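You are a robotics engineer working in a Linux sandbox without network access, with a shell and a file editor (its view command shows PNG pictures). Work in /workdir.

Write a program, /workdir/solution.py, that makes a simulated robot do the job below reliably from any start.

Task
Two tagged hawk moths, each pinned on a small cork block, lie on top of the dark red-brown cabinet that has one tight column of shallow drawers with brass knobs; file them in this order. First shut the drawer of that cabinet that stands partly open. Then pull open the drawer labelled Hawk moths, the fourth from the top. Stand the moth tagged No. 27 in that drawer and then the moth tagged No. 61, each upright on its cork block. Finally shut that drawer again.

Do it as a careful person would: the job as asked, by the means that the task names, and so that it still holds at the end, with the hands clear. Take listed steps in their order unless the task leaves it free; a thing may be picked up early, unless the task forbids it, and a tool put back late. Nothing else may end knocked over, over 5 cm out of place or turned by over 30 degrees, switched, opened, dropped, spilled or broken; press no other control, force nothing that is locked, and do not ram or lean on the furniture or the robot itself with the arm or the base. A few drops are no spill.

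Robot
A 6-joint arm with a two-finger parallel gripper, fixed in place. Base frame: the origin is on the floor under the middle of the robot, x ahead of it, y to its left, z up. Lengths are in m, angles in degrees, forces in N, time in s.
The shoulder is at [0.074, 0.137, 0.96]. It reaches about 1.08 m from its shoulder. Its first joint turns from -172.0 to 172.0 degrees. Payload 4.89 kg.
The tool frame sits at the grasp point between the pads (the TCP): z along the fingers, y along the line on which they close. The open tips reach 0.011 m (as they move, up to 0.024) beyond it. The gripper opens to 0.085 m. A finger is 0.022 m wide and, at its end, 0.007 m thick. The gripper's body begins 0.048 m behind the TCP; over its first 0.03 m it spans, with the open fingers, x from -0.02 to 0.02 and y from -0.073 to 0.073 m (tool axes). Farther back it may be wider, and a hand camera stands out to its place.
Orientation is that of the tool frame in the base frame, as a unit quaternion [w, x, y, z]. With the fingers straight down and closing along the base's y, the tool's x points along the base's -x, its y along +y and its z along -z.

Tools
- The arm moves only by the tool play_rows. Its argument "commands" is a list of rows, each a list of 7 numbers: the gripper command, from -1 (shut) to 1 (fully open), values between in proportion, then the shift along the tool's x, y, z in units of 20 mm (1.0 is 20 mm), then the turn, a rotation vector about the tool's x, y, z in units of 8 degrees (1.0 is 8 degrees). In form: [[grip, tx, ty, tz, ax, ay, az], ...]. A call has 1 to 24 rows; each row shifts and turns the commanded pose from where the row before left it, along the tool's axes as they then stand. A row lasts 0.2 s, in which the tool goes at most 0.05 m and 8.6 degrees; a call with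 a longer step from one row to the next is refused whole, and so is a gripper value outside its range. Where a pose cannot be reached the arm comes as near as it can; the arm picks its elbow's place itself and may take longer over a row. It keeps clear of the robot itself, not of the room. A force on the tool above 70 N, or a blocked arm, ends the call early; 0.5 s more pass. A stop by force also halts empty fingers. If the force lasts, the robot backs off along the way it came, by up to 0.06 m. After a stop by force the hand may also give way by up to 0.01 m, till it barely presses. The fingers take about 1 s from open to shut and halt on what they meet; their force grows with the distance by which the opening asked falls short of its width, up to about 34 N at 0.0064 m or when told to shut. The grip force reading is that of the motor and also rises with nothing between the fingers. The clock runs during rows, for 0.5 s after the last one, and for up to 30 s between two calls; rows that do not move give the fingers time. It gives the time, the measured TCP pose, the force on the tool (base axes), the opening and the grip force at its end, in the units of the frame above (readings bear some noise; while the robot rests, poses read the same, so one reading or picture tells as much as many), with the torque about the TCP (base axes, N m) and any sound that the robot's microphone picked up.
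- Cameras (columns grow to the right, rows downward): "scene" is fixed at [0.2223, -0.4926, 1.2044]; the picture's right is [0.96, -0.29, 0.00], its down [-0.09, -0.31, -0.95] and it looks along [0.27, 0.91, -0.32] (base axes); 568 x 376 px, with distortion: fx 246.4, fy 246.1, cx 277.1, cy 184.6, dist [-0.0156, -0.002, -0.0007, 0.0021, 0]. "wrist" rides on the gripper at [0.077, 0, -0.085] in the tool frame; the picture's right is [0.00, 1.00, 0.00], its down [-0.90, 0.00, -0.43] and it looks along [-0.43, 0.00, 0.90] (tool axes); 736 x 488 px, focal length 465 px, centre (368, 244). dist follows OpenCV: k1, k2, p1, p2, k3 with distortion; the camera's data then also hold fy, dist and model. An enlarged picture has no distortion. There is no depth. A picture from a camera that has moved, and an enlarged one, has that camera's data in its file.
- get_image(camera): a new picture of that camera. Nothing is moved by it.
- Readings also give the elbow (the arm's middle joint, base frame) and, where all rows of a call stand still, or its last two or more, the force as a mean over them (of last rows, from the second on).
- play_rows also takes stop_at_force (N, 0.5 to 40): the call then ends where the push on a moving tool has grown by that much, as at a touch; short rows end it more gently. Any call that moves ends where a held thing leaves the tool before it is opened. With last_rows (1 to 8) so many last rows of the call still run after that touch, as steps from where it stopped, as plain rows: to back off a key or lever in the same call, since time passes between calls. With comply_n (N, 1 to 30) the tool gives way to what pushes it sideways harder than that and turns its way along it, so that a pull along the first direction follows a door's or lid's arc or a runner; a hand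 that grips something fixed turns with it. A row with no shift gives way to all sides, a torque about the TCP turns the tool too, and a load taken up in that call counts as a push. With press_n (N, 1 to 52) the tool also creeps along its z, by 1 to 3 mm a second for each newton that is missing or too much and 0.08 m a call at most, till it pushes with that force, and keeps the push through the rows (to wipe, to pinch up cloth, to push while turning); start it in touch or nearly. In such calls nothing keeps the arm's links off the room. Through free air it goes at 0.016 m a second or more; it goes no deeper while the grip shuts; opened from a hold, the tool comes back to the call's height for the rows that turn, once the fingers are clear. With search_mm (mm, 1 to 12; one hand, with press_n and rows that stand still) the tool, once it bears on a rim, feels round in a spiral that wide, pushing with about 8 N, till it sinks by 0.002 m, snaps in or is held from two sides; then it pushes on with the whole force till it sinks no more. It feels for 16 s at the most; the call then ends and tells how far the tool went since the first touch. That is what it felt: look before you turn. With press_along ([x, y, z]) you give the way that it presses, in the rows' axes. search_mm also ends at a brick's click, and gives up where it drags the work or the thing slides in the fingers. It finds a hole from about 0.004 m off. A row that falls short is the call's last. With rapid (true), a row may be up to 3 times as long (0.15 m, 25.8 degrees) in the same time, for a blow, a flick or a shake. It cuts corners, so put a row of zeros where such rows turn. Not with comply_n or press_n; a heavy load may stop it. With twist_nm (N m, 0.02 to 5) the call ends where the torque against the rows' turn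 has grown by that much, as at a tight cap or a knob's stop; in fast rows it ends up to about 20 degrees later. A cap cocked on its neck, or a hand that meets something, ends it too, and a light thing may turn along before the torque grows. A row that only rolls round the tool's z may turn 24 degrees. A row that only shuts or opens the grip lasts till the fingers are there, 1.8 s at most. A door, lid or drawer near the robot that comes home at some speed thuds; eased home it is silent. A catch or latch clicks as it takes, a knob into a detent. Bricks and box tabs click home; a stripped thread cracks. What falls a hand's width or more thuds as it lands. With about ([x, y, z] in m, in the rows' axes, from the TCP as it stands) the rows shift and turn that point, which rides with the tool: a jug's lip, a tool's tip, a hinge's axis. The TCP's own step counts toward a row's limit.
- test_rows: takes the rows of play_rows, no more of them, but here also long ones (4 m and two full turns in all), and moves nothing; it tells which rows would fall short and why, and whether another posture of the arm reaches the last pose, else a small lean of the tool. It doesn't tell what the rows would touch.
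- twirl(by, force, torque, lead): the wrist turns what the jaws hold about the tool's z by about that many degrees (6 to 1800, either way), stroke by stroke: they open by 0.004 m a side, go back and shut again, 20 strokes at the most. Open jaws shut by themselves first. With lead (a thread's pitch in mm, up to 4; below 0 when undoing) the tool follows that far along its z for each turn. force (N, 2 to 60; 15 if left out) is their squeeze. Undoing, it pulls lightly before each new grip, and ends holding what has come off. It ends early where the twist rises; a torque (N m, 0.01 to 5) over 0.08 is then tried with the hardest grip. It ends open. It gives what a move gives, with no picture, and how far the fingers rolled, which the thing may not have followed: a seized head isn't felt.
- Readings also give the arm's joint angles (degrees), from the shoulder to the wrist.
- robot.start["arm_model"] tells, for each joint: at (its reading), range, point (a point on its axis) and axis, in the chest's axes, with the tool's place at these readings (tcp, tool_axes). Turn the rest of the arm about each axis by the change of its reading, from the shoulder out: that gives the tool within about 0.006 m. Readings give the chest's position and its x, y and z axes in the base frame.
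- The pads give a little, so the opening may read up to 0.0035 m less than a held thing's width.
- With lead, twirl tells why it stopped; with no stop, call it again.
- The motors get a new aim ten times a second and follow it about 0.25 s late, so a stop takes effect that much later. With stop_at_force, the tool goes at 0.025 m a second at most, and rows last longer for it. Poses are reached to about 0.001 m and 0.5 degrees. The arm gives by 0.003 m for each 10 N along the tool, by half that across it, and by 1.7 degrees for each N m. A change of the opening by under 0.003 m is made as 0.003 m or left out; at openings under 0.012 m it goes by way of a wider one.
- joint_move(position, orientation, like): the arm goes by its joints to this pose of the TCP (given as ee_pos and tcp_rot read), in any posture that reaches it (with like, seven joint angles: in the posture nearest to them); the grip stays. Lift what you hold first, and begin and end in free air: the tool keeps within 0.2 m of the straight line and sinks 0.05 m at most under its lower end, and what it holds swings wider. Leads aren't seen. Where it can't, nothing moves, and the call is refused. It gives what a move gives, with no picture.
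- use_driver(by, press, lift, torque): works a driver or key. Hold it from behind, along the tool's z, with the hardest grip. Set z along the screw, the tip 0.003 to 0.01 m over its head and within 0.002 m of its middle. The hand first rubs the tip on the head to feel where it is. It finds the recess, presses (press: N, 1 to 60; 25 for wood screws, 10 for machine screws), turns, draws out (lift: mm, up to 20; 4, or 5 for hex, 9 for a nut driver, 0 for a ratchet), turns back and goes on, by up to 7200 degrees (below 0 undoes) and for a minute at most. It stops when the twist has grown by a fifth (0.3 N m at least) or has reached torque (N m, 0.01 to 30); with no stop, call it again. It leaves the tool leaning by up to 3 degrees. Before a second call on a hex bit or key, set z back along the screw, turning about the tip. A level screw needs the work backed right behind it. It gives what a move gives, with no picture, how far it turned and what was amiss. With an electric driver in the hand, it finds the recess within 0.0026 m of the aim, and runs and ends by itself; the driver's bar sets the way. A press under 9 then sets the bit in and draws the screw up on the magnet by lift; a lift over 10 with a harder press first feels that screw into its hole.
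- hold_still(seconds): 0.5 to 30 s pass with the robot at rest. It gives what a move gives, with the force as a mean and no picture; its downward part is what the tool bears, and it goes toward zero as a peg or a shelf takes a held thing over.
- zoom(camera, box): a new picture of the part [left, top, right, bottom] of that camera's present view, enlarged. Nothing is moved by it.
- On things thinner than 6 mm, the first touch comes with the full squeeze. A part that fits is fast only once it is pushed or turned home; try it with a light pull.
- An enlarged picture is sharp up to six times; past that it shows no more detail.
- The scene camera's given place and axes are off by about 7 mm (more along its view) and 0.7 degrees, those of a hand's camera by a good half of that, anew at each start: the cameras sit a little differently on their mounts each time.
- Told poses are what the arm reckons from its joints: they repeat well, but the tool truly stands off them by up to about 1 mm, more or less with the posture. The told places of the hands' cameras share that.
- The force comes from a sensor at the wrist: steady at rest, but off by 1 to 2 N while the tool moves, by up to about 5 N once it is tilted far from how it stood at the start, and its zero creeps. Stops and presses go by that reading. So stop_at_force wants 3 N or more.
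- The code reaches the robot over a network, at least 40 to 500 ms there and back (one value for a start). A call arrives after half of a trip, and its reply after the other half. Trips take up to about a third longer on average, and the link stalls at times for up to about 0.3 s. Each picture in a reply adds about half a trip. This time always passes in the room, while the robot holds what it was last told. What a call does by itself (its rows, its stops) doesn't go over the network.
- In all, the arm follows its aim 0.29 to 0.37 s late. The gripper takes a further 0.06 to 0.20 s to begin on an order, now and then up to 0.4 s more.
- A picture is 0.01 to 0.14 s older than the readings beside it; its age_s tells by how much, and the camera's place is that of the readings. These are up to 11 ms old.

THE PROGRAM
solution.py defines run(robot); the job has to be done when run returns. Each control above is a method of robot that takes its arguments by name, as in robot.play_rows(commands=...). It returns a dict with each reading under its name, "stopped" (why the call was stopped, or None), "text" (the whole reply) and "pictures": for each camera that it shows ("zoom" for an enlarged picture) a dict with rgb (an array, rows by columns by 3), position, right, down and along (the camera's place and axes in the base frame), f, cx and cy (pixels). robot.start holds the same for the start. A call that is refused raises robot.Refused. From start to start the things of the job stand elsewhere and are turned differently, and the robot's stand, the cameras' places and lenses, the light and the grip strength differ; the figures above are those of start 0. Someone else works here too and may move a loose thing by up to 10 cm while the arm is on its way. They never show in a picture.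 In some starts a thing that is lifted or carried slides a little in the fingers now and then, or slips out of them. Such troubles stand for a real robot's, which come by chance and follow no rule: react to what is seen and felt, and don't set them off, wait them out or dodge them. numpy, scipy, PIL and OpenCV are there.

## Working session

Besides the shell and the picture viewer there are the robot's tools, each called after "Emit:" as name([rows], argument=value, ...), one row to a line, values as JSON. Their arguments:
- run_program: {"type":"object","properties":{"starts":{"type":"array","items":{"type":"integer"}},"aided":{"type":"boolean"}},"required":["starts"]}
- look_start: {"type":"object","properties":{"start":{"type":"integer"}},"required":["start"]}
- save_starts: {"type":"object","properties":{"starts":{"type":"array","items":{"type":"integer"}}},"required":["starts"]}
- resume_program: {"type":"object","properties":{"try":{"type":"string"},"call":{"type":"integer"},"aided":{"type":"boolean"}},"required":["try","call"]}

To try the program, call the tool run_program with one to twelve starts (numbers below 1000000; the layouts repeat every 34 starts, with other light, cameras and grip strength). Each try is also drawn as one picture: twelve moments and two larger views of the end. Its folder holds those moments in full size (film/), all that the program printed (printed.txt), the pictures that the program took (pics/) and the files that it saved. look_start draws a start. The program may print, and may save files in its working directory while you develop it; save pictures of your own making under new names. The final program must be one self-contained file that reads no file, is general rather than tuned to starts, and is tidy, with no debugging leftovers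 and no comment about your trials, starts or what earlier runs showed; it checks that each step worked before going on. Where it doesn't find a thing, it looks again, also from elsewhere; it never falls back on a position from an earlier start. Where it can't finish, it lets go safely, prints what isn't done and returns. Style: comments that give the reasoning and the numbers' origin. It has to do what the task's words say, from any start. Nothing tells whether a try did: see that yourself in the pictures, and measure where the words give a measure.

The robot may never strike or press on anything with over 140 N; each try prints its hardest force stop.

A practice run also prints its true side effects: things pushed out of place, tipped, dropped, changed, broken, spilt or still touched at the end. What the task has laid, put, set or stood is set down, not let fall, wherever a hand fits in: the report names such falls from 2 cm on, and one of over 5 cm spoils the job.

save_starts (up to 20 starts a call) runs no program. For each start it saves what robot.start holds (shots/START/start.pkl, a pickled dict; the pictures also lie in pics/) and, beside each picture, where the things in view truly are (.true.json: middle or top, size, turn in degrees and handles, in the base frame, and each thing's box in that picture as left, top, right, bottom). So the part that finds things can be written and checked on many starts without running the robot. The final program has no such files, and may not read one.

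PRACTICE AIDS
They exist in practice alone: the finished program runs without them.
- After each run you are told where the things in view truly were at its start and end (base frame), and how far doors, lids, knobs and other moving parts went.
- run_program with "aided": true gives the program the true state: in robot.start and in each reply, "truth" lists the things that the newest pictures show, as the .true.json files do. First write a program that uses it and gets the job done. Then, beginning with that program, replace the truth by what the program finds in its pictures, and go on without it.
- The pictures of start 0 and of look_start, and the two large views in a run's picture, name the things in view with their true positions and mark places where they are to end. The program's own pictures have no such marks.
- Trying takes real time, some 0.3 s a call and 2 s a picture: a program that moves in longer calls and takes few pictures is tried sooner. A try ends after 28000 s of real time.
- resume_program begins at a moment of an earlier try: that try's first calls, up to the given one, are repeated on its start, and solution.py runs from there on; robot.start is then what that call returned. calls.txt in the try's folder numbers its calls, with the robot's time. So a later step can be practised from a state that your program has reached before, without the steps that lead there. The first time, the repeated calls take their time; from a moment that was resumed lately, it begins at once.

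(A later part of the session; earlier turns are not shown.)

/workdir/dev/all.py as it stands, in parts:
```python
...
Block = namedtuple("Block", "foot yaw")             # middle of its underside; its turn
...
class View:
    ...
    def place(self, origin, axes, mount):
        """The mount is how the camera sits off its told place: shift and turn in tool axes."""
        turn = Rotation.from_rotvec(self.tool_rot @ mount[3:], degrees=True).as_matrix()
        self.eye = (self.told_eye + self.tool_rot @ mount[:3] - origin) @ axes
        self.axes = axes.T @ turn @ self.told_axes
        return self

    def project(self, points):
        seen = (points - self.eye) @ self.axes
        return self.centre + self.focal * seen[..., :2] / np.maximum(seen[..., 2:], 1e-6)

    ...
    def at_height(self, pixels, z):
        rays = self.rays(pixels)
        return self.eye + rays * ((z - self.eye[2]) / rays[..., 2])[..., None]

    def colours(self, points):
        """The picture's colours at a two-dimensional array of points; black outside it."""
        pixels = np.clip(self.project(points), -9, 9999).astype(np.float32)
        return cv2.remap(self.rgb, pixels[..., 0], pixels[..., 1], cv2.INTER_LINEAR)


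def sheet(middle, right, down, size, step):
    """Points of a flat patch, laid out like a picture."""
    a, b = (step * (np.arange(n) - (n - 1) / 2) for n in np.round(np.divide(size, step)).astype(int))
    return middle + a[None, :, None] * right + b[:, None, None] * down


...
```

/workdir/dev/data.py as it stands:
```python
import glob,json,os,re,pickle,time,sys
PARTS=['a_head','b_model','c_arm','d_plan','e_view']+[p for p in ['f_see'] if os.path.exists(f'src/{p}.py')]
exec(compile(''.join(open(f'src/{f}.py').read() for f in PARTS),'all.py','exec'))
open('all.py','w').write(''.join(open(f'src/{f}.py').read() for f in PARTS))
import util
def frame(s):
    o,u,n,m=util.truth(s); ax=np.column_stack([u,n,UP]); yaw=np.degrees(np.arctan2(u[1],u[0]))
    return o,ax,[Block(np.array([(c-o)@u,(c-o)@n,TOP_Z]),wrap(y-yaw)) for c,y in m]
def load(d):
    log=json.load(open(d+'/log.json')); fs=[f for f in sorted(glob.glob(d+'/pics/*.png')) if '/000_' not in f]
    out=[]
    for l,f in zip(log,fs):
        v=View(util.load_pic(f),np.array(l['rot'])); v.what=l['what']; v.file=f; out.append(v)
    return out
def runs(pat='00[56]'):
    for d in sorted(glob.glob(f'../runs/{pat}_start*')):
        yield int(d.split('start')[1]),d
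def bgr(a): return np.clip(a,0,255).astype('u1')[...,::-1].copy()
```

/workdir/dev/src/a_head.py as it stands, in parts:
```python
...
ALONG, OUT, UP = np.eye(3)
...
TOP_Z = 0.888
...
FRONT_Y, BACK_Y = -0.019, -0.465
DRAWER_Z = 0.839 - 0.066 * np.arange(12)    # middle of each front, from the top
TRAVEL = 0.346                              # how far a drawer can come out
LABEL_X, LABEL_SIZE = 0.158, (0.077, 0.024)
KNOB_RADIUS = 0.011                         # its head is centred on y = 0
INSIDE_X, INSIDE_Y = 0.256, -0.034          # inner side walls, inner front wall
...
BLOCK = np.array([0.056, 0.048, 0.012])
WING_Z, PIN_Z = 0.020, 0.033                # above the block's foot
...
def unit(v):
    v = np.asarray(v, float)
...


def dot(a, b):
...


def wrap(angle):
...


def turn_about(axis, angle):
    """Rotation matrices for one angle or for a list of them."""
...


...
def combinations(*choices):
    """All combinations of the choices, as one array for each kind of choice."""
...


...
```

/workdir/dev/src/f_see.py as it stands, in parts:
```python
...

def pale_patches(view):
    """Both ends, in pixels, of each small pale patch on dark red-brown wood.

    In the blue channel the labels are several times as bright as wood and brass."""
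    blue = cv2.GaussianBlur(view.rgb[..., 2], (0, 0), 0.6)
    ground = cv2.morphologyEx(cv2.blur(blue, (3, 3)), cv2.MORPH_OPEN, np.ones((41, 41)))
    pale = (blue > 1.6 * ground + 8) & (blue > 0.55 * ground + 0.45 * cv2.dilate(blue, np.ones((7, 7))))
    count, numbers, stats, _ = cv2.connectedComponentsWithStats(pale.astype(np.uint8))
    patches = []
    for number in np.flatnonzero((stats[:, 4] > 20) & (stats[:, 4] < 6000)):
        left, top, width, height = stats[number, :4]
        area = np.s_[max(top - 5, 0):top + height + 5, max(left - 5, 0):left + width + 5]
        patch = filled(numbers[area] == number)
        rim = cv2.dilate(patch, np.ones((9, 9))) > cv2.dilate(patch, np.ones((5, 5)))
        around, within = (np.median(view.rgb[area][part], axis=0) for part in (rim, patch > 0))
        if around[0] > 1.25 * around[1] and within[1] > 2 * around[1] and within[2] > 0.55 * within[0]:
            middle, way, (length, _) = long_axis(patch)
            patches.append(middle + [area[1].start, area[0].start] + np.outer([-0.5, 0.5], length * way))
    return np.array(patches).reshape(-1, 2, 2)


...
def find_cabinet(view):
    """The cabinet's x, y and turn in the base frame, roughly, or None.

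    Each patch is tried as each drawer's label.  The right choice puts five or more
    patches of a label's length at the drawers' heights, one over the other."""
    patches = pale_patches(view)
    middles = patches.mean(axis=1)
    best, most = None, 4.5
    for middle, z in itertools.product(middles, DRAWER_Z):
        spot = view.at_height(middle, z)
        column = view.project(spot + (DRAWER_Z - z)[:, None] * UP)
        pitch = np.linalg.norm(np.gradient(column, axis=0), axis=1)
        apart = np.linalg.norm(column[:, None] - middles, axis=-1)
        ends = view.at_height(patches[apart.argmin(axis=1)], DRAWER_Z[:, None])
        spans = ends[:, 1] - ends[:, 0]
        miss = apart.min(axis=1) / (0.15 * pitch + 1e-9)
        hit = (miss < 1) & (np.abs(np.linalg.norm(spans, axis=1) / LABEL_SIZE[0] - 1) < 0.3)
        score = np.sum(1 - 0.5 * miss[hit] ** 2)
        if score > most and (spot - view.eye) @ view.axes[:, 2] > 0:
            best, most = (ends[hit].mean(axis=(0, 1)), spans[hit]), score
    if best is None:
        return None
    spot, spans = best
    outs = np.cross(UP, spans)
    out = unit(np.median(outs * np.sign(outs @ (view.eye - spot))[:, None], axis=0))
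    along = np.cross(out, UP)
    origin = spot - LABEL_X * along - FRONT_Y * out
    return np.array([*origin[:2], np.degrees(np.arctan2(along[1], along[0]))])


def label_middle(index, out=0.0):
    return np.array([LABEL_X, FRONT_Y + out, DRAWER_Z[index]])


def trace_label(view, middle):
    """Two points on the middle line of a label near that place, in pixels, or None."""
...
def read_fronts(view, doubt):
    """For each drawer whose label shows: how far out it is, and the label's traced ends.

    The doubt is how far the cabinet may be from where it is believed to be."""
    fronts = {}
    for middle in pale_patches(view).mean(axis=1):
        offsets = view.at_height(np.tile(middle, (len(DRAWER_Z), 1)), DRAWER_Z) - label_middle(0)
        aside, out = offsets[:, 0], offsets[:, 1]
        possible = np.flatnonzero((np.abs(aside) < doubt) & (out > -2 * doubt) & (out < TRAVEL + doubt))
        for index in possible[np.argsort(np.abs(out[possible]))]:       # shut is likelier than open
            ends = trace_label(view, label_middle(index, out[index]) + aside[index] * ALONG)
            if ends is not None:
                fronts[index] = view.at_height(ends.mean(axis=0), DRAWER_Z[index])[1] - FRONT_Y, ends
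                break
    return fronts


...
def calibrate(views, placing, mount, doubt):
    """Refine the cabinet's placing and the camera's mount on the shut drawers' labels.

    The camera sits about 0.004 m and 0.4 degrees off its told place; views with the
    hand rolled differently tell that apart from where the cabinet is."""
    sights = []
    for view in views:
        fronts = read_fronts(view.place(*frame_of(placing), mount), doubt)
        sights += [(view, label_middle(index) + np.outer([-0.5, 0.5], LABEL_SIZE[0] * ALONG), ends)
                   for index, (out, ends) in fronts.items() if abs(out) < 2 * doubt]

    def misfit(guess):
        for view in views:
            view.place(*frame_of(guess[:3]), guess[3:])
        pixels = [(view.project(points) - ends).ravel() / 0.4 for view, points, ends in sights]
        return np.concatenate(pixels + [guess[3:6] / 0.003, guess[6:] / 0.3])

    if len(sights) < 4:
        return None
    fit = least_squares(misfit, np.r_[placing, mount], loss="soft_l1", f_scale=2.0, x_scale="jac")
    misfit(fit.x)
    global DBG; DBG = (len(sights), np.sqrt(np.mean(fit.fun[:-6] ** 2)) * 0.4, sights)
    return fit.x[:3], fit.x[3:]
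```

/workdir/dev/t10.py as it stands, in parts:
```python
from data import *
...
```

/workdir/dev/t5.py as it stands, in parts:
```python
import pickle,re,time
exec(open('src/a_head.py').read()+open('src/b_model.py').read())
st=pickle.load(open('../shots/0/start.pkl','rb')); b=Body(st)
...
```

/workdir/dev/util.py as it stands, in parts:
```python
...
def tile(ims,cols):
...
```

```bash
cd /workdir/dev; python3 - <<'E'
import re
p='src/a_head.py'; s=open(p).read()
s=s.replace("LABEL_X, LABEL_SIZE = 0.158, (0.077, 0.024)\n","LABEL_AT = np.array([0.157, -0.0184, 0.0033])   # a label's middle, from its drawer's knob\nLABEL_SIZE = (0.077, 0.024)\n")
open(p,'w').write(s)
p='src/f_see.py'; s=open(p).read()
s=s.replace("""    for middle, z in itertools.product(middles, DRAWER_Z):
        spot = view.at_height(middle, z)
        column = view.project(spot + (DRAWER_Z - z)[:, None] * UP)""","""    for middle, z in itertools.product(middles, LABELS[:, 2]):
        spot = view.at_height(middle, z)
        column = view.project(spot + (LABELS[:, 2:] - z) * UP)""")
s=s.replace("patches[apart.argmin(axis=1)], DRAWER_Z[:, None])","patches[apart.argmin(axis=1)], LABELS[:, 2:])")
s=s.replace("origin = spot - LABEL_X * along - FRONT_Y * out","origin = spot - LABEL_AT[0] * along - LABEL_AT[1] * out")
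s=s.replace('''def label_middle(index, out=0.0):
    return np.array([LABEL_X, FRONT_Y + out, DRAWER_Z[index]])


''','')
s=s.replace("""        offsets = view.at_height(np.tile(middle, (len(DRAWER_Z), 1)), DRAWER_Z) - label_middle(0)
        aside, out = offsets[:, 0], offsets[:, 1]
""","""        places = view.at_height(middle, LABELS[:, 2])
        aside, out, _ = (places - LABELS).T
""")
s=s.replace("trace_label(view, label_middle(index, out[index]) + aside[index] * ALONG)","trace_label(view, places[index])")
s=s.replace("view.at_height(ends.mean(axis=0), DRAWER_Z[index])[1] - FRONT_Y, ends","view.at_height(ends.mean(axis=0), LABELS[index, 2])[1] - LABEL_AT[1], ends")
s=s.replace("label_middle(index) + np.outer","LABELS[index] + np.outer")
s=s.replace("guess[3:6] / 0.003, guess[6:] / 0.3]","guess[3:6] / 0.004, guess[6:] / 0.35]")
s=s.replace("def pale_patches(view):","LABELS = LABEL_AT + DRAWER_Z[:, None] * UP\n\n\ndef pale_patches(view):",1)
s+='''

# ---------------------------------------------------------------- seeing the moths

def pinkness(colours):
    """About 0 for cork and pine and 0.2 or more for a moth's pink, in light or shade."""
    red, green, blue = np.moveaxis(colours, -1, 0)
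    return (red + blue - 2 * green) / (red + green + blue + 12)


def pink_spots(view, area, z):
    """Places in an area (x0, x1, y0, y1) at a height where pink has cork all around it.

    The cabinet's wood is as red as the moths, so the cork is what marks them."""
    step = 0.001
    points = sheet(np.array([np.mean(area[:2]), np.mean(area[2:]), z]), ALONG, OUT, np.diff(area)[::2], step)
    pink = pinkness(view.colours(points))
    around = cv2.GaussianBlur(pink, (0, 0), 2.5)
    ring = np.round(17 * turn_about(UP, np.arange(0, 360, 30.0))[:, :2, 0]).astype(int)
    rim = np.sort([np.roll(around, shift, axis=(0, 1)) for shift in ring], axis=0)[-3]
    spot = cv2.GaussianBlur(pink, (0, 0), 4.0) - rim
    peaks = (spot > 0.025) & (spot == cv2.dilate(spot, np.ones((25, 25))))
    return points[peaks][np.argsort(-spot[peaks])]


def edge_contrast(view, feet, yaws, reach):
    """For each trial pose of a block: how strongly the picture changes across its edges.

    These are the four edges of its top and the lower edges of the sides in view."""
    outward = turn_about(UP, (yaws[:, None] + [0, 90, 180, 270]).ravel())[:, :, 0].reshape(-1, 4, 3)
    middles = feet[:, None] + outward * BLOCK[[0, 1, 0, 1], None] / 2
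    along = np.cross(UP, outward) * BLOCK[[1, 0, 1, 0], None]
    lower = middles[:, :, None] + np.linspace(-0.44, 0.44, 12)[:, None] * along[:, :, None]
    edges = np.stack([lower + BLOCK[2] * UP, lower], axis=1)
    across = reach * outward[:, None, :, None]
    inner, outer = (np.log(view.colours((edges + way).reshape(len(feet), -1, 3)) + 6) for way in (-across, across))
    # Thirds of an edge count apart, as the ground may change along it; the root keeps
    # one strong edge from outweighing the others.
    change = np.sqrt(np.linalg.norm((inner - outer).reshape(-1, 2, 4, 3, 4, 3).mean(axis=4), axis=-1)).mean(axis=3)
    shows = np.clip(dot(unit(view.eye - middles), outward) / 0.1, 0, 1)
    sides = change[:, 0] + shows * np.maximum(change[:, 1] - 0.25, 0)
    return sides.mean(axis=1), sides.min(axis=1)


def tail_evidence(view, feet, yaws):
    """How much pinker the abdomen and hind wings are than the same places toward the head."""
    probes = np.array([[0, -0.012, 0], [0, -0.009, 0], [0, -0.006, 0], [0.007, -0.0035, 0], [-0.007, -0.0035, 0]])
    offsets = probes @ np.swapaxes(turn_about(UP, yaws), 1, 2)
    tail, head = (pinkness(view.colours(feet[:, None] + WING_Z * UP + way * offsets)) for way in (1, -1))
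    return (tail - head).mean(axis=1)


def fit_block(view, spot, support_z):
    """The upright specimen whose pink is at the spot, or None."""
    dx, dy, yaws = combinations(*2 * [np.linspace(-0.0045, 0.0045, 7)], np.arange(0, 360, 5.0))
    # The pink's middle lies 0.005 m toward the tail.
    feet = np.column_stack([spot[0] + dx, spot[1] + dy, np.full(len(dx), support_z)])
    feet += 0.005 * turn_about(UP, yaws)[:, :, 1]
    score = edge_contrast(view, feet, yaws, 0.0015)[0] + np.minimum(tail_evidence(view, feet, yaws), 0.05)
    for step, turn, reach in ((0.0006, 1.2, 0.001), (0.0002, 0.4, 0.0006)):
        best = np.argmax(score)
        dx, dy, spin = combinations(*3 * [np.arange(-3, 4)])
        feet, yaws = feet[best] + step * np.column_stack([dx, dy, 0 * dx]), yaws[best] + turn * spin
        score, weakest = edge_contrast(view, feet, yaws, reach)
    best = np.argmax(score)
    return Block(feet[best], wrap(yaws[best])), score[best], weakest[best], tail_evidence(view, feet, yaws)[best]
'''
open(p,'w').write(s)
E
sed -i 's/LABEL_X/LABEL_AT[0]/g' collect1.py
cat >> t10.py <<'E'
E
sed -i 's/    if not good: print(line); continue/    if not good: good=[(V[0],np.array([*o[:2],np.degrees(np.arctan2(ax[1,0],ax[0,0]))]))]/' t10.py
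OMP_NUM_THREADS=1 python3 t10.py | cut -d'|' -f1,3 | cut -c1-130
cat > t13.py <<'E'
from data import *
cal=pickle.load(open('cal.pkl','rb')); np.set_printoptions(suppress=True)
for s,d in runs():
    o,ax,bl=frame(s); p,m=cal[s]; line=f'{s}'
    for v in load(d):
        if v.what in('lookout','labels'): continue
        v.place(o,ax,m); t=time.time(); line+=f'\n   {v.what[:8]:8}'
        for spot in pink_spots(v,(-0.32,0.3,-0.47,0.02),TOP_Z+WING_Z):
            b,sc,wk,tl=fit_block(v,spot,TOP_Z)
            k=np.argmin([np.linalg.norm(b.foot-x.foot) for x in bl]); e=(b.foot-bl[k].foot)[:2]*1000
            line+=(f' [{k} {e[0]:.1f} {e[1]:.1f} {wrap(b.yaw-bl[k].yaw):.0f}' if np.linalg.norm(e)<30 else f' [FALSE')+f' s{sc:.2f} w{wk:.2f} t{tl:.2f}]'
    print(line,'%.1f'%(time.time()-t))
E
OMP_NUM_THREADS=1 python3 t13.py
```

```text
0 [-8.  7. -1.] - [-9.  6. -1.] - | [ 0.26 -0.03  0.03] [-0.4  1.8  4.  -0.1 -0.4  0.1] 21 0.13 [{2: 120}, {2: 120}, {2: 120}, {2:
5 [ 6.  5. -1.] [ 2.  3. -2.] | [-1.25  2.64  0.13] [  8.1   2.3 -10.3  -0.    0.   -0.1] 26 0.22 [{2: 120}, {2: 120}, {2: 119}, {
36 - [ 7.  9. -1.] - - | [0.41 0.4  0.05] [ 1.6 -1.6 -4.3  0.3  0.   0.2] 32 0.19 [{2: 120}, {2: 120}, {2: 120}, {2: 120}] 1.5s
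42 - [-7.  6. -1.] - - | [ 0.86 -2.25 -0.1 ] [ 0.1  0.1  1.  -0.  -0.7 -0.3] 26 0.24 [{2: 120}, {2: 120}, {2: 121}, {2: 121}] 1.3s
43 - [ 3. -1. -1.] - - | [-0.31  0.3   0.1 ] [ 2.1  0.3 -1.9 -0.   0.1  0.1] 28 0.27 [{2: 120}, {2: 120}, {2: 120}, {2: 120}] 1.2s
47 - - | [ 0.48 -0.57  0.  ] [ 3.6 -2.8 -5.9  0.2  0.1  0.2] 18 0.12 [{2: 120}, {2: 120}, {2: 120}, {2: 120}] 1.1s
48 - [-3.  3. -1.] | [-1.24  0.53 -0.08] [ 0.3 -1.1  1.  -0.1 -0.1 -0.2] 26 0.26 [{2: 120}, {2: 120}, {2: 120}, {2: 120}] 1.1s
56 - [ 7. -4. -2.] - - | [ 1.05 -0.7   0.07] [-0.6 -1.8  4.9 -0.1  0.3 -0.2] 24 0.24 [{2: 120}, {2: 120}, {2: 120}, {2: 120}] 1.5s
58 - [10.  5. -2.] | [ 1.64 -0.74  0.11] [ 0.  -1.1 -4.4  0.3  0.2 -0. ] 21 0.25 [{2: 119}, {2: 120}, {2: 120}, {2: 120}] 1.7s
62 [  2. -10.  -1.] [ 0. -7. -1.] | [ 0.08 -1.04 -0.04] [-1.6 -0.3 11.4 -0.3  0.3  0.2] 27 0.24 [{2: 120}, {2: 120}, {2: 120}, {2:
63 [-3.  4. -2.] - - [-2.  2. -2.] | [ 0.27 -0.61 -0.09] [-2.6  3.4 -1.1  0.1  0.1 -0.2] 31 0.18 [{2: 119}, {2: 120}, {2: 120}, {2
64 [ 6.  1. -2.] [ 6.  2. -2.] | [-0.09 -1.35 -0.08] [-4.7 -2.   3.1  0.1  0.4 -0.2] 29 0.07 [{2: 120}, {2: 120}, {2: 120}, {2: 12
65 - - [-7.  2. -2.] | [-1.33  2.74 -0.02] [ 2.6  3.3  3.9 -0.2 -0.2 -0.2] 30 0.14 [{2: 120}, {2: 120}, {2: 119}, {2: 120}] 1.2s
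66 - [-8. 25. -1.] | [-0.16  2.23  0.07] [ 2.8 -0.6 -1.5  0.4 -0.9 -0.1] 31 0.24 [{2: 120}, {2: 120, 0: 2}, {2: 119}, {2: 119}] 1.
0
   top      [FALSE s0.30 w0.16 t0.15] [FALSE s0.53 w0.32 t-0.02] [0 0.0 -0.2 0 s0.75 w0.46 t0.13] [1 -0.0 -0.6 1 s1.00 w0.79 t0.16] [FALSE s0.43 w0.26 t0.09] [FALSE s0.54 w0.42 t0.13] [FALSE s0.39 w0.37 t0.03] [FALSE s0.43 w0.36 t0.11] [FALSE s0.68 w0.16 t0.09] [FALSE s0.45 w0.34 t0.09] [FALSE s0.37 w0.31 t0.09]
   top      [FALSE s0.42 w0.15 t0.02] [0 -0.1 0.5 0 s0.97 w0.71 t0.13] [1 -0.5 0.6 1 s0.95 w0.64 t0.12] [FALSE s0.42 w0.35 t0.06] [FALSE s0.36 w0.12 t0.13] [FALSE s0.34 w0.20 t0.06] [0 -15.6 -9.9 90 s0.50 w0.17 t0.04] [FALSE s0.44 w0.32 t0.06] [FALSE s0.81 w0.25 t0.04] [FALSE s0.64 w0.26 t0.00] [FALSE s0.57 w0.22 t0.03]
   tagfull0 [0 0.4 0.1 0 s1.30 w0.89 t0.13] [1 0.3 -0.1 -1 s1.04 w0.55 t0.08] [FALSE s0.38 w0.25 t0.06] [1 -25.7 7.1 -22 s0.54 w0.36 t0.08] [0 -23.9 -5.0 74 s0.64 w0.42 t0.16] [FALSE s0.62 w0.21 t0.13]
   tag0     [0 -1.5 5.7 -176 s1.33 w0.71 t0.08] [FALSE s0.41 w0.00 t0.10] [FALSE s0.64 w0.00 t0.12] [FALSE s0.31 w0.00 t0.07] [0 20.7 -6.9 -169 s0.85 w0.35 t0.14] [FALSE s0.62 w0.00 t0.02] [FALSE s0.71 w0.00 t-0.01] [0 -8.3 -28.5 -167 s0.86 w0.34 t0.07]
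   tagfull1 [FALSE s0.45 w0.19 t0.21] [FALSE s0.45 w0.24 t0.14] [0 1.3 0.4 0 s1.37 w0.98 t0.15] [1 1.3 0.1 1 s1.29 w0.91 t0.12] [FALSE s0.43 w0.14 t0.06] [FALSE s0.75 w0.21 t0.08] [0 6.4 26.6 -25 s0.59 w0.34 t0.05] [FALSE s0.91 w0.14 t0.05] [FALSE s0.79 w0.34 t0.01] [FALSE s0.52 w0.16 t0.07] [FALSE s0.92 w0.35 t0.05] [FALSE s0.55 w0.16 t0.03] [FALSE s0.44 w0.21 t0.03] [FALSE s0.47 w0.20 t-0.00] [FALSE s0.39 w0.13 t0.06] [FALSE s0.86 w0.41 t0.01] [FALSE s0.51 w0.24 t0.05] [FALSE s0.78 w0.23 t0.04] [FALSE s0.58 w0.18 t0.03] [FALSE s0.49 w0.24 t0.02] [FALSE s0.52 w0.38 t0.16]
   tag1     [1 1.3 0.1 0 s1.48 w1.26 t0.13] [FALSE s0.58 w0.00 t-0.01] [FALSE s0.79 w0.28 t0.12] 0.3
5
   top      [FALSE s0.54 w0.19 t0.17] [0 0.9 2.1 -0 s1.13 w0.83 t0.13] [0 -1.6 26.7 -115 s0.73 w0.17 t0.06] [1 0.4 2.0 0 s1.03 w0.78 t0.14] [FALSE s0.50 w0.19 t0.04] [FALSE s0.74 w0.27 t0.06] [FALSE s0.43 w0.28 t0.09] [FALSE s0.28 w0.14 t-0.02] [FALSE s0.29 w0.12 t0.01] [FALSE s0.43 w0.27 t0.00]
   top      [FALSE s0.28 w0.12 t0.10] [0 0.4 0.1 -1 s1.05 w0.72 t0.14] [1 -1.1 -0.1 -0 s1.20 w1.08 t0.16] [FALSE s0.41 w0.11 t0.03] [FALSE s0.50 w0.31 t0.06] [FALSE s0.78 w0.13 t0.01] [FALSE s0.50 w0.13 t0.06] [FALSE s0.43 w0.18 t0.13] [FALSE s0.76 w0.19 t0.04]
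   tagfull0 [FALSE s0.51 w0.19 t0.23] [FALSE s0.45 w0.27 t0.25] [0 -1.7 0.1 -1 s1.23 w0.88 t0.12] [FALSE s0.47 w0.22 t0.01]
   tag0     [FALSE s0.44 w0.38 t0.05] [0 1.8 21.7 -85 s0.65 w0.45 t0.07] [0 -1.4 0.2 -1 s1.42 w1.21 t0.13] [FALSE s0.59 w0.00 t0.07] [FALSE s0.98 w0.21 t0.02]
   tagfull1 [FALSE s0.48 w0.13 t0.13] [0 -1.3 -2.2 -2 s0.66 w0.26 t0.02] [1 -1.1 -1.1 0 s1.37 w0.86 t0.13] [FALSE s0.46 w0.17 t0.02] [FALSE s0.37 w0.14 t0.06] [FALSE s0.42 w0.37 t0.03] [FALSE s0.51 w0.42 t0.03]
   tag1     [1 -1.1 -0.9 0 s1.66 w1.23 t0.14] [FALSE s0.53 w0.29 t0.11] [FALSE s0.69 w0.00 t0.12] [1 8.1 11.1 178 s0.84 w0.29 t0.09] [FALSE s0.43 w0.32 t0.10] [1 -12.1 19.8 178 s0.96 w0.32 t0.13] [FALSE s0.61 w0.44 t0.09] [FALSE s0.60 w0.00 t0.04] [FALSE s0.87 w0.36 t0.07] 0.9
36
   top      [FALSE s0.37 w0.14 t0.20] [0 -2.3 -28.7 -125 s0.81 w0.32 t0.07] [0 -0.8 -0.7 0 s0.84 w0.27 t0.06] [1 -0.2 -0.3 0 s1.35 w1.08 t0.15] [FALSE s0.53 w0.33 t-0.02] [FALSE s0.39 w0.24 t0.07]
   top      [FALSE s0.41 w0.26 t0.09] [0 -0.2 -0.4 0 s1.55 w1.43 t0.15] [FALSE s0.55 w0.39 t0.14] [FALSE s0.99 w0.15 t0.05] [FALSE s0.81 w0.15 t0.03] [FALSE s0.51 w0.26 t0.09]
   tagfull0 [FALSE s0.53 w0.23 t0.25] [FALSE s0.55 w0.33 t0.16] [0 0.1 -0.6 1 s1.62 w1.28 t0.12] [0 -7.3 -22.8 -176 s0.73 w0.37 t0.13] [FALSE s0.72 w0.23 t0.06] [1 -27.5 -0.3 157 s0.62 w0.43 t0.03] [FALSE s0.56 w0.16 t0.03] [FALSE s0.64 w0.21 t0.08] [FALSE s0.47 w0.36 t0.05] [1 -0.6 -0.7 0 s1.25 w0.69 t0.11] [FALSE s0.52 w0.18 t-0.00] [FALSE s0.48 w0.19 t0.06] [FALSE s0.57 w0.30 t0.04] [FALSE s0.85 w0.36 t0.11]
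   tag0     [0 -0.3 -0.6 1 s1.65 w1.23 t0.12] [0 -8.5 -27.0 -175 s0.73 w0.35 t-0.01] [FALSE s0.73 w0.10 t0.00] [FALSE s0.49 w0.00 t0.06] [FALSE s0.90 w0.21 t0.10]
   tagfull1 [1 -0.6 -0.1 0 s1.77 w1.12 t0.16] [FALSE s0.74 w0.23 t-0.09] [FALSE s0.42 w0.36 t0.12] [FALSE s0.40 w0.20 t0.04]
   tag1     [1 -1.0 0.2 0 s1.68 w1.05 t0.15] [1 -7.1 25.8 153 s0.53 w0.27 t0.08] 0.2
42
   top      [FALSE s0.36 w0.16 t0.24] [1 0.3 -3.2 1 s0.91 w0.75 t0.15] [0 0.3 -2.5 -0 s1.23 w0.98 t0.15] [FALSE s0.29 w0.08 t0.06] [FALSE s0.65 w0.17 t0.01] [FALSE s0.41 w0.29 t0.07] [FALSE s0.42 w0.30 t0.06] [FALSE s0.41 w0.32 t0.04] [FALSE s0.36 w0.29 t0.03] [FALSE s0.50 w0.25 t0.04] [FALSE s0.44 w0.10 t0.02] [FALSE s0.56 w0.30 t0.10] [FALSE s0.48 w0.17 t0.00] [FALSE s0.37 w0.11 t0.09] [0 -27.4 -5.8 165 s0.73 w0.22 t0.08] [FALSE s0.52 w0.28 t0.02] [FALSE s0.54 w0.31 t0.01]
   top      [FALSE s0.69 w0.22 t0.06] [FALSE s0.53 w0.30 t0.15] [FALSE s0.98 w0.21 t0.05]
   tagfull0 [FALSE s0.85 w0.46 t0.18] [FALSE s0.46 w0.23 t0.09] [0 -13.1 -3.9 -180 s0.73 w0.26 t0.13] [FALSE s0.60 w0.29 t0.02] [FALSE s0.38 w0.24 t0.11] [0 0.4 -0.4 0 s1.47 w0.99 t0.14] [FALSE s0.45 w0.41 t0.22] [FALSE s0.49 w0.39 t0.20] [FALSE s0.51 w0.28 t0.10] [FALSE s0.40 w0.32 t0.04] [FALSE s0.39 w0.26 t0.05] [FALSE s0.45 w0.21 t0.04] [FALSE s0.49 w0.41 t0.06]
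   tag0     [FALSE s0.90 w0.45 t0.16] [0 -18.3 -19.3 -109 s0.91 w0.35 t-0.05] [0 -24.2 -9.4 12 s0.74 w0.58 t0.07] [0 0.4 -0.1 -0 s1.77 w1.21 t0.16] [FALSE s0.87 w0.31 t0.11] [FALSE s1.02 w0.35 t0.05]
   tagfull1 [1 0.4 -0.4 1 s1.35 w1.03 t0.16] [FALSE s0.46 w0.31 t0.07] [FALSE s0.54 w0.00 t0.08]
   tag1     [1 0.4 -0.4 1 s1.43 w1.22 t0.16] [FALSE s0.41 w0.25 t0.09] [1 20.3 19.0 -153 s0.81 w0.43 t0.06] 0.3
43
   top      [FALSE s0.45 w0.20 t0.20] [0 -1.4 1.2 1 s0.88 w0.20 t0.13] [1 -1.4 0.6 0 s1.16 w0.95 t0.13] [FALSE s0.26 w0.17 t0.08] [FALSE s0.65 w0.14 t0.04] [FALSE s0.39 w0.17 t0.10] [FALSE s0.44 w0.17 t0.08] [FALSE s0.61 w0.19 t0.04] [FALSE s0.48 w0.21 t0.03] [FALSE s0.58 w0.12 t0.04] [FALSE s0.30 w0.23 t0.06] [FALSE s0.44 w0.10 t-0.01] [FALSE s0.55 w0.21 t0.01] [FALSE s0.39 w0.20 t0.06] [FALSE s0.44 w0.15 t0.02] [FALSE s0.60 w0.18 t0.03] [FALSE s0.56 w0.21 t0.01]
   top      [FALSE s0.57 w0.44 t0.13] [FALSE s0.35 w0.22 t0.08] [0 -1.2 -1.1 0 s1.24 w1.07 t0.15] [FALSE s0.52 w0.40 t0.10] [FALSE s0.81 w0.15 t0.04] [FALSE s0.58 w0.34 t0.10] [FALSE s0.42 w0.16 t0.10] [FALSE s0.79 w0.19 t0.03]
   tagfull0 [FALSE s0.56 w0.24 t0.19] [0 -1.6 -0.4 0 s1.35 w0.89 t0.14] [FALSE s0.57 w0.41 t0.11] [FALSE s0.51 w0.30 t0.07] [FALSE s0.65 w0.25 t0.04] [FALSE s0.47 w0.15 t0.06] [0 -18.7 23.4 -88 s0.52 w0.34 t0.10] [FALSE s0.35 w0.08 t0.04] [FALSE s0.46 w0.13 t0.04] [FALSE s0.39 w0.27 t0.05] [FALSE s0.49 w0.33 t0.07] [FALSE s0.41 w0.14 t0.04] [FALSE s0.51 w0.17 t0.03] [FALSE s0.91 w0.33 t0.02] [FALSE s0.41 w0.33 t0.07] [FALSE s0.45 w0.12 t0.08] [FALSE s0.71 w0.25 t0.01] [FALSE s0.44 w0.14 t0.02]
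   tag0     [FALSE s0.52 w0.21 t0.19] [0 -1.4 -0.6 -0 s1.41 w0.81 t0.14] [FALSE s0.74 w0.39 t0.08] [FALSE s0.89 w0.42 t0.10] [FALSE s0.73 w0.24 t-0.02] [FALSE s0.79 w0.17 t0.14] [FALSE s0.65 w0.46 t0.08] [FALSE s0.83 w0.26 t0.10]
   tagfull1 [1 -1.4 0.2 0 s1.41 w1.11 t0.12] [FALSE s0.37 w0.22 t0.05] [FALSE s0.53 w0.41 t0.03] [FALSE s0.46 w0.20 t0.02] [FALSE s0.46 w0.19 t0.01] [FALSE s0.31 w0.13 t0.06] [FALSE s0.63 w0.14 t0.04]
   tag1     [1 -1.3 0.4 0 s1.47 w1.18 t0.13] [FALSE s0.59 w0.00 t0.16] [FALSE s0.85 w0.34 t0.04] [FALSE s0.72 w0.00 t0.03] 0.6
47
   top      [FALSE s0.35 w0.13 t0.18] [0 0.1 -0.5 0 s0.94 w0.83 t0.14] [1 -0.1 -0.7 -0 s0.92 w0.78 t0.14] [FALSE s0.27 w0.14 t0.06] [FALSE s0.59 w0.20 t0.05] [0 20.6 0.9 -153 s0.40 w0.38 t0.12] [FALSE s0.46 w0.26 t0.11] [FALSE s0.54 w0.18 t0.05] [FALSE s0.45 w0.36 t0.05] [FALSE s0.35 w0.21 t0.05] [FALSE s0.58 w0.25 t0.06] [FALSE s0.45 w0.16 t0.04] [FALSE s0.45 w0.18 t0.04] [FALSE s0.37 w0.22 t0.13] [FALSE s0.44 w0.16 t0.04] [FALSE s0.33 w0.16 t0.02] [FALSE s0.50 w0.22 t-0.02] [FALSE s0.58 w0.18 t0.06] [FALSE s0.46 w0.18 t0.05] [FALSE s0.35 w0.19 t0.01]
   top      [FALSE s0.35 w0.22 t0.09] [FALSE s0.52 w0.27 t0.10] [FALSE s0.36 w0.22 t0.04] [FALSE s0.51 w0.16 t0.10] [FALSE s0.60 w0.34 t-0.06] [FALSE s0.42 w0.23 t0.11] [FALSE s0.37 w0.27 t0.04] [FALSE s0.70 w0.15 t0.05] [FALSE s0.34 w0.19 t0.02] [FALSE s0.45 w0.15 t0.03] [FALSE s0.41 w0.16 t0.04]
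   tagfull0 [0 13.4 -2.2 -180 s0.79 w0.16 t0.13] [0 0.2 0.0 -0 s1.23 w0.84 t0.13] [FALSE s0.33 w0.15 t0.05] [FALSE s0.54 w0.18 t0.10] [FALSE s0.41 w0.14 t0.07] [FALSE s0.48 w0.11 t0.01] [FALSE s0.54 w0.22 t0.03] [FALSE s0.55 w0.00 t0.02]
   tag0     [0 0.3 -0.1 -0 s1.45 w1.20 t0.14] [FALSE s0.86 w0.35 t0.17] [FALSE s0.83 w0.33 t0.21] [0 22.3 -17.0 -154 s0.74 w0.21 t0.05]
   tagfull1 [0 0.0 -0.3 -1 s1.14 w0.66 t0.09] [1 -0.1 0.1 0 s1.35 w1.08 t0.16] [0 15.6 -3.4 -171 s0.67 w0.30 t0.12] [FALSE s0.52 w0.23 t0.08] [FALSE s0.88 w0.31 t0.11] [FALSE s0.53 w0.32 t0.02] [FALSE s0.57 w0.25 t0.03] [FALSE s0.86 w0.31 t0.00] [FALSE s0.52 w0.38 t0.05] [FALSE s0.62 w0.18 t0.05]
   tag1     [1 0.2 0.1 -0 s1.44 w1.19 t0.16] [FALSE s0.45 w0.27 t0.10] [FALSE s0.60 w0.35 t0.05] [FALSE s0.50 w0.00 t0.06] [1 6.5 13.8 173 s0.84 w0.22 t0.06] [FALSE s0.70 w0.00 t0.06] [1 -27.5 2.7 -78 s0.73 w0.25 t0.06] 0.7
48
   top      [FALSE s0.36 w0.18 t0.21] [1 -2.4 -0.0 -1 s0.98 w0.80 t0.15] [FALSE s0.32 w0.07 t0.04] [0 -3.6 -0.1 -9 s0.65 w0.36 t0.10] [FALSE s0.66 w0.15 t0.02] [0 -5.4 19.8 -7 s0.58 w0.41 t0.06] [FALSE s0.45 w0.10 t0.01] [FALSE s0.62 w0.18 t0.05] [FALSE s0.45 w0.16 t-0.00] [FALSE s0.48 w0.15 t0.04] [FALSE s0.59 w0.18 t0.02] [FALSE s0.41 w0.23 t-0.00] [FALSE s0.44 w0.21 t0.04] [FALSE s0.52 w0.22 t0.02] [FALSE s0.57 w0.19 t0.03] [FALSE s0.28 w0.23 t0.01]
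   top      [FALSE s0.34 w0.20 t0.16] [0 -1.5 -1.6 0 s1.26 w1.17 t0.15] [FALSE s1.01 w0.18 t0.05] [FALSE s0.49 w0.32 t0.13] [FALSE s1.12 w0.15 t0.15] [FALSE s0.47 w0.19 t0.08] [FALSE s0.47 w0.36 t0.12] [FALSE s0.67 w0.19 t-0.03]
   tagfull0 [FALSE s0.52 w0.13 t0.19] [0 -1.8 -0.4 -0 s1.35 w1.12 t0.13] [FALSE s0.46 w0.16 t0.01] [FALSE s0.47 w0.15 t0.05] [0 -20.4 -21.4 167 s0.56 w0.27 t0.17] [FALSE s0.65 w0.14 t0.05] [FALSE s0.62 w0.24 t0.03] [FALSE s0.64 w0.13 t0.02] [FALSE s0.42 w0.37 t0.04]
   tag0     [0 -1.7 -0.4 0 s1.50 w1.29 t0.12] [0 -15.5 -22.9 103 s0.74 w0.18 t0.00] [FALSE s0.54 w0.00 t0.07] [FALSE s0.69 w0.21 t0.02]
   tagfull1 [FALSE s0.81 w0.38 t0.09] [FALSE s0.58 w0.47 t0.17] [FALSE s0.55 w0.41 t0.10] [FALSE s0.76 w0.35 t0.20] [1 -1.9 -0.1 -1 s1.09 w0.80 t0.13] [FALSE s0.46 w0.38 t0.11] [FALSE s0.39 w0.25 t0.05] [FALSE s0.37 w0.22 t0.07] [FALSE s0.40 w0.37 t0.09]
   tag1     [1 -2.2 -0.2 -0 s1.46 w1.14 t0.16] [FALSE s0.37 w0.31 t0.07] [1 -27.3 -6.4 -159 s0.77 w0.20 t0.09] 0.3
56
   top      [FALSE s0.34 w0.26 t0.11] [FALSE s0.42 w0.25 t0.10] [1 0.9 -0.3 -0 s1.16 w0.89 t0.15] [FALSE s0.44 w0.32 t0.04] [FALSE s0.61 w0.25 t0.08] [FALSE s0.47 w0.38 t0.20] [0 1.1 0.2 0 s0.95 w0.71 t0.13] [FALSE s0.59 w0.31 t0.04] [FALSE s0.71 w0.25 t0.06] [FALSE s0.53 w0.37 t0.10] [1 -19.5 -16.0 -90 s0.50 w0.34 t0.00] [FALSE s0.55 w0.18 t0.01] [FALSE s0.58 w0.29 t0.07] [FALSE s0.55 w0.18 t0.05] [FALSE s0.31 w0.18 t0.03] [FALSE s0.57 w0.35 t0.09]
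   top      [FALSE s0.37 w0.21 t0.16] [1 1.1 0.5 -0 s1.18 w0.92 t0.15] [FALSE s0.66 w0.00 t0.21] [FALSE s0.62 w0.28 t0.14] [1 -23.4 -10.1 174 s0.64 w0.49 t0.07] [FALSE s0.64 w0.20 t0.13] [1 15.4 -19.8 -115 s0.77 w0.24 t0.11] [FALSE s0.43 w0.22 t0.14] [FALSE s0.40 w0.25 t0.06] [FALSE s0.52 w0.26 t0.05]
   tagfull1 [FALSE s0.60 w0.19 t0.10] [FALSE s1.01 w0.49 t0.04] [1 0.4 0.9 0 s1.30 w1.03 t0.13] [1 -14.3 -6.5 -178 s0.76 w0.36 t0.14] [FALSE s0.90 w0.32 t0.06] [FALSE s0.48 w0.32 t0.07] [1 -12.4 26.3 -180 s0.64 w0.35 t0.03] [FALSE s0.39 w0.17 t0.03]
   tag1     [1 0.1 1.3 0 s1.61 w1.29 t0.13] [FALSE s0.87 w0.30 t0.07] [1 -16.7 -7.7 -178 s0.83 w0.39 t0.15] [FALSE s0.91 w0.20 t0.04] 0.4
58
   top      [FALSE s0.39 w0.28 t0.21] [1 1.3 0.0 0 s0.89 w0.66 t0.13] [0 1.5 -0.6 0 s0.84 w0.72 t0.13] [FALSE s0.69 w0.15 t0.04] [FALSE s0.37 w0.21 t0.04] [FALSE s0.39 w0.26 t0.12] [1 0.7 29.2 139 s0.43 w0.29 t0.10] [FALSE s0.64 w0.19 t0.02]
   top      [FALSE s0.47 w0.16 t0.05] [1 1.5 0.0 -0 s1.16 w1.02 t0.15] [FALSE s0.48 w0.26 t0.12] [FALSE s0.77 w0.18 t0.03] [FALSE s0.44 w0.24 t0.01] [1 10.6 25.1 -154 s0.37 w0.24 t0.10] [FALSE s0.57 w0.23 t0.07] [FALSE s0.54 w0.13 t0.09]
   tagfull1 [FALSE s0.53 w0.24 t0.10] [1 1.2 -0.1 0 s1.07 w0.66 t0.12] [FALSE s0.26 w0.22 t0.08] [FALSE s0.44 w0.11 t0.06] [1 9.4 16.1 -151 s0.43 w0.33 t0.09] [FALSE s0.41 w0.36 t0.05] [FALSE s0.65 w0.23 t0.05] [FALSE s0.39 w0.23 t0.03] [FALSE s0.72 w0.24 t0.04] [FALSE s0.36 w0.12 t0.07] [FALSE s0.52 w0.15 t0.01] [FALSE s0.45 w0.27 t0.04]
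   tag1     [FALSE s0.85 w0.28 t0.12] [1 1.7 0.1 0 s1.45 w1.15 t0.13] [FALSE s0.76 w0.14 t0.05] [FALSE s0.45 w0.21 t0.06] [1 2.1 26.3 140 s0.85 w0.30 t0.12] [FALSE s0.81 w0.16 t0.09] 0.7
62
   top      [0 -0.3 -0.9 0 s0.88 w0.48 t0.14] [1 -0.9 -0.8 0 s1.12 w1.00 t0.14] [FALSE s0.68 w0.22 t0.07] [FALSE s0.66 w0.20 t0.05] [FALSE s0.63 w0.23 t0.12] [FALSE s0.60 w0.14 t-0.01] [FALSE s0.78 w0.19 t0.04] [FALSE s0.35 w0.12 t0.06] [FALSE s0.42 w0.12 t0.07] [FALSE s0.50 w0.20 t0.04] [FALSE s0.49 w0.27 t0.05] [FALSE s0.43 w0.15 t0.04] [FALSE s0.34 w0.10 t0.07] [FALSE s0.53 w0.45 t0.02] [FALSE s0.52 w0.26 t0.05] [FALSE s0.50 w0.29 t0.03] [FALSE s0.54 w0.34 t0.03]
   top      [FALSE s0.49 w0.22 t0.10] [0 0.2 -1.3 1 s1.12 w0.73 t0.16] [FALSE s0.37 w0.26 t0.11] [FALSE s0.52 w0.20 t0.06] [FALSE s0.53 w0.18 t0.10] [FALSE s0.37 w0.15 t0.03] [FALSE s0.45 w0.29 t0.08] [1 -1.8 -1.0 -3 s0.62 w0.16 t0.12]
   tagfull0 [FALSE s0.36 w0.19 t0.19] [0 -0.1 -0.9 0 s1.48 w1.06 t0.13] [FALSE s0.44 w0.21 t0.06] [FALSE s0.88 w0.29 t0.02] [FALSE s0.84 w0.35 t0.05] [FALSE s0.44 w0.10 t0.03] [FALSE s0.73 w0.16 t0.03] [FALSE s0.46 w0.30 t0.08] [FALSE s0.45 w0.28 t0.06] [FALSE s0.38 w0.12 t0.03] [FALSE s0.34 w0.00 t0.02] [FALSE s0.79 w0.22 t-0.02] [FALSE s0.50 w0.00 t0.06] [FALSE s0.38 w0.19 t0.07] [FALSE s0.70 w0.42 t0.00] [FALSE s0.16 w0.09 t0.03]
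   tag0     [FALSE s0.95 w0.21 t0.21] [0 -0.1 -0.8 0 s1.62 w1.27 t0.15] [FALSE s0.43 w0.33 t0.06] [FALSE s0.61 w0.37 t0.09]
   tagfull1 [1 0.3 0.1 0 s1.54 w1.08 t0.13] [FALSE s0.72 w0.00 t0.09] [FALSE s0.62 w0.32 t0.03] [FALSE s0.80 w0.13 t0.03]
   tag1     [1 0.5 -0.1 0 s1.67 w1.30 t0.15] [FALSE s0.34 w0.00 t0.14] [FALSE s0.60 w0.00 t0.07] [FALSE s0.51 w0.27 t0.09] [FALSE s0.71 w0.31 t0.01] [1 -7.7 14.1 173 s1.08 w0.25 t0.04] [FALSE s0.60 w0.00 t0.13] 0.7
63
   top      [FALSE s0.44 w0.26 t0.22] [0 -0.6 -0.9 -0 s1.43 w1.08 t0.13] [1 -0.7 -0.7 0 s1.37 w1.16 t0.15] [FALSE s0.87 w0.24 t-0.01] [FALSE s0.79 w0.15 t0.08] [0 16.1 24.7 -120 s0.80 w0.32 t0.12] [FALSE s0.46 w0.29 t0.01]
   top      [FALSE s0.70 w0.21 t0.14] [0 -0.1 -0.5 -0 s1.51 w1.27 t0.15] [0 11.4 25.5 1 s0.71 w0.42 t0.00] [FALSE s0.65 w0.41 t0.11] [FALSE s0.64 w0.41 t0.12] [FALSE s0.58 w0.32 t0.03] [FALSE s1.00 w0.23 t0.06] [FALSE s0.79 w0.24 t-0.00] [FALSE s0.71 w0.11 t0.04] [FALSE s0.58 w0.32 t0.13]
   tagfull0 [FALSE s0.49 w0.21 t0.05] [FALSE s0.55 w0.38 t0.29] [0 -0.1 -0.9 -0 s1.54 w1.12 t0.15] [FALSE s0.35 w0.14 t0.07] [0 2.5 21.5 -81 s0.59 w0.40 t0.10] [FALSE s0.53 w0.26 t0.06] [FALSE s0.56 w0.26 t0.03] [FALSE s0.40 w0.31 t0.01] [FALSE s0.50 w0.46 t0.08]
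   tag0     [FALSE s0.94 w0.15 t0.21] [0 0.3 -0.6 -0 s1.63 w1.18 t0.14] [0 4.3 24.1 -15 s0.96 w0.35 t0.08] [FALSE s0.72 w0.23 t0.04] [FALSE s0.42 w0.19 t0.07] [FALSE s0.74 w0.29 t0.09]
   tagfull1 [FALSE s0.59 w0.10 t0.13] [1 0.6 0.2 0 s1.62 w1.09 t0.11] [FALSE s0.49 w0.21 t0.22] [0 -0.3 -0.2 -0 s1.62 w1.32 t0.15] [FALSE s0.79 w0.26 t0.10] [FALSE s0.88 w0.17 t0.06] [FALSE s0.51 w0.22 t0.10] [1 -18.1 -2.0 -157 s0.69 w0.26 t0.10] [FALSE s0.56 w0.35 t0.13] [FALSE s0.52 w0.23 t-0.02] [1 -19.9 8.8 -179 s0.76 w0.59 t0.16] [FALSE s0.45 w0.20 t0.09]
   tag1     [1 -0.0 0.1 0 s1.70 w1.21 t0.14] [FALSE s0.95 w0.32 t-0.14] [1 -18.9 -0.8 -155 s0.68 w0.42 t0.11] [FALSE s0.53 w0.33 t0.12] [FALSE s0.93 w0.39 t0.05] [FALSE s0.64 w0.33 t0.04] [FALSE s0.23 w0.00 t0.09] [1 -13.4 15.8 -159 s1.01 w0.32 t0.14] [FALSE s0.48 w0.26 t0.13] [1 -14.4 -25.7 -66 s1.12 w0.34 t0.03] 0.9
64
   top      [FALSE s0.34 w0.19 t0.21] [1 -0.3 -0.8 -1 s1.26 w1.07 t0.15] [FALSE s0.85 w0.33 t0.05]
   top      [FALSE s0.83 w0.35 t0.11] [FALSE s0.64 w0.19 t0.04] [1 -28.4 -1.9 -88 s0.92 w0.29 t0.01] [1 -0.6 -0.5 -1 s1.45 w1.11 t0.16] [0 -0.1 -0.8 -0 s1.40 w1.16 t0.15] [FALSE s0.89 w0.14 t0.05] [FALSE s0.42 w0.28 t0.10] [FALSE s0.50 w0.22 t0.11] [FALSE s0.42 w0.35 t0.03] [FALSE s0.56 w0.25 t0.03] [0 5.1 -22.8 -169 s0.56 w0.26 t0.15]
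   tagfull0 [FALSE s0.44 w0.17 t0.29] [FALSE s0.44 w0.16 t0.26] [0 -0.6 -0.8 -1 s1.44 w1.13 t0.11] [FALSE s0.58 w0.20 t0.10] [0 -1.0 -19.2 -169 s0.80 w0.31 t0.16] [FALSE s0.65 w0.21 t0.06] [FALSE s0.47 w0.22 t0.08] [FALSE s0.78 w0.19 t0.10] [FALSE s0.47 w0.14 t0.09] [FALSE s0.55 w0.19 t0.04] [FALSE s0.70 w0.23 t0.11] [FALSE s0.30 w0.26 t0.04] [FALSE s0.56 w0.20 t0.03] [FALSE s0.51 w0.24 t0.04]
   tag0     [0 -1.0 -0.9 -0 s1.58 w1.30 t0.13] [FALSE s0.87 w0.38 t0.04] [0 15.1 -18.3 -151 s0.78 w0.32 t0.16] [FALSE s0.38 w0.00 t0.02] [FALSE s0.34 w0.00 t0.09]
   tagfull1 [1 -14.5 14.9 138 s0.58 w0.50 t0.21] [1 -0.5 -0.2 -1 s1.52 w1.26 t0.15] [FALSE s0.67 w0.22 t0.06] [FALSE s0.46 w0.19 t0.10] [FALSE s0.39 w0.15 t0.08] [FALSE s0.58 w0.29 t0.12] [FALSE s0.42 w0.17 t0.08] [FALSE s0.47 w0.25 t0.06]
   tag1     [FALSE s0.88 w0.47 t0.10] [1 -18.0 18.1 92 s0.91 w0.26 t0.01] [1 -0.7 -0.5 -1 s1.91 w1.38 t0.15] [1 -1.0 28.3 66 s0.54 w0.31 t0.08] [1 4.6 -21.1 -77 s0.97 w0.40 t0.07] 0.5
65
   top      [FALSE s0.45 w0.20 t0.33] [FALSE s0.72 w0.25 t0.01] [FALSE s0.64 w0.23 t0.07] [FALSE s0.52 w0.18 t0.07] [FALSE s0.71 w0.51 t0.13] [1 -1.9 2.1 0 s1.48 w1.21 t0.14]
   top      [FALSE s0.61 w0.13 t0.17] [0 -0.7 -1.2 0 s1.44 w1.05 t0.15] [FALSE s0.65 w0.51 t0.02] [FALSE s0.93 w0.14 t0.00] [FALSE s0.58 w0.45 t0.06] [FALSE s0.82 w0.14 t0.10] [FALSE s0.81 w0.22 t-0.04] [FALSE s0.56 w0.16 t0.08] [FALSE s0.70 w0.22 t0.04]
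   tagfull0 [FALSE s0.75 w0.26 t0.16] [FALSE s0.51 w0.18 t0.09] [0 -0.8 -1.9 1 s1.40 w0.94 t0.12] [FALSE s0.80 w0.27 t0.06] [0 -4.7 -27.0 -147 s0.65 w0.20 t0.17] [FALSE s0.59 w0.37 t0.07] [FALSE s0.94 w0.56 t0.03]
   tag0     [FALSE s0.78 w0.14 t0.23] [0 -1.0 -1.8 1 s1.69 w1.32 t0.12] [FALSE s0.69 w0.00 t0.21] [0 -8.0 -25.2 -144 s0.72 w0.29 t0.16] [FALSE s0.72 w0.28 t0.16] [FALSE s0.45 w0.27 t0.09] [FALSE s0.68 w0.22 t0.04] 0.9
66
   top      [FALSE s0.38 w0.26 t0.19] [0 -1.3 1.6 0 s1.27 w1.14 t0.16] [FALSE s0.77 w0.28 t0.05] [1 -1.1 1.5 0 s1.38 w1.26 t0.15] [0 -1.3 26.1 -0 s0.60 w0.29 t0.07] [FALSE s0.52 w0.20 t0.09] [FALSE s0.45 w0.23 t0.09] [FALSE s0.54 w0.24 t0.03] [FALSE s0.53 w0.30 t-0.00] [FALSE s0.60 w0.41 t0.10] [FALSE s0.41 w0.29 t0.05] [0 -1.4 -16.8 179 s0.75 w0.33 t0.14] [FALSE s0.43 w0.25 t0.10] [FALSE s0.72 w0.36 t0.12] [FALSE s0.37 w0.24 t-0.02] [FALSE s0.69 w0.28 t0.22] [FALSE s0.38 w0.16 t0.03]
   top      [FALSE s0.66 w0.22 t0.21] [0 -0.3 -0.8 0 s1.44 w1.00 t0.15] [FALSE s0.98 w0.29 t0.17] [FALSE s0.90 w0.20 t0.06] [FALSE s0.71 w0.27 t0.11] [FALSE s0.81 w0.20 t0.11] [FALSE s0.44 w0.36 t0.05] [FALSE s0.61 w0.30 t0.04] [FALSE s0.40 w0.24 t0.11] [FALSE s0.56 w0.25 t0.04]
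   tagfull0 [FALSE s0.52 w0.12 t0.19] [FALSE s0.70 w0.33 t0.07] [1 -0.6 0.2 0 s1.39 w0.94 t0.11] [0 -0.9 0.0 0 s1.51 w1.23 t0.12] [FALSE s0.73 w0.22 t0.13] [FALSE s0.47 w0.00 t0.13] [FALSE s0.59 w0.31 t0.02] [FALSE s0.54 w0.40 t0.02] [FALSE s0.54 w0.22 t0.08] [FALSE s0.56 w0.22 t0.08] [FALSE s0.73 w0.12 t0.03] [FALSE s0.57 w0.33 t0.08] [FALSE s0.27 w0.13 t0.04] [FALSE s0.64 w0.22 t0.12]
   tag0     [1 -0.8 -0.0 0 s1.68 w1.27 t0.13] [0 -0.7 -0.2 0 s1.52 w1.32 t0.13] [FALSE s0.40 w0.25 t0.08] [FALSE s0.45 w0.28 t0.06] [FALSE s0.39 w0.33 t0.10] [1 11.5 -25.1 10 s0.90 w0.42 t0.07] [FALSE s0.53 w0.25 t0.14]
   tagfull1 [FALSE s0.57 w0.17 t0.16] [0 -0.9 -0.4 0 s1.43 w0.82 t0.14] [1 -0.5 -0.5 0 s1.44 w0.96 t0.14] [FALSE s0.45 w0.36 t0.20] [FALSE s0.62 w0.22 t0.12] [FALSE s0.56 w0.20 t0.04] [FALSE s0.60 w0.29 t0.04] [FALSE s0.63 w0.28 t0.03] [FALSE s0.50 w0.45 t0.04] [FALSE s0.50 w0.45 t0.08] [FALSE s0.48 w0.35 t0.02] [FALSE s0.55 w0.47 t0.24] [FALSE s0.69 w0.18 t0.09] [FALSE s0.43 w0.25 t0.11] [FALSE s0.41 w0.28 t0.05] [1 16.4 -23.9 -67 s0.44 w0.22 t0.09] [FALSE s0.58 w0.37 t0.05] [FALSE s0.38 w0.30 t0.08] [FALSE s0.61 w0.22 t0.05] [FALSE s0.46 w0.25 t0.05] [FALSE s0.57 w0.31 t0.05] [FALSE s0.64 w0.37 t0.05] [FALSE s0.44 w0.16 t0.01]
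   tag1     [1 -0.7 -0.8 0 s1.58 w1.23 t0.16] [FALSE s0.67 w0.00 t0.05] [FALSE s0.88 w0.31 t0.06] [FALSE s1.02 w0.47 t0.08] 0.4
```

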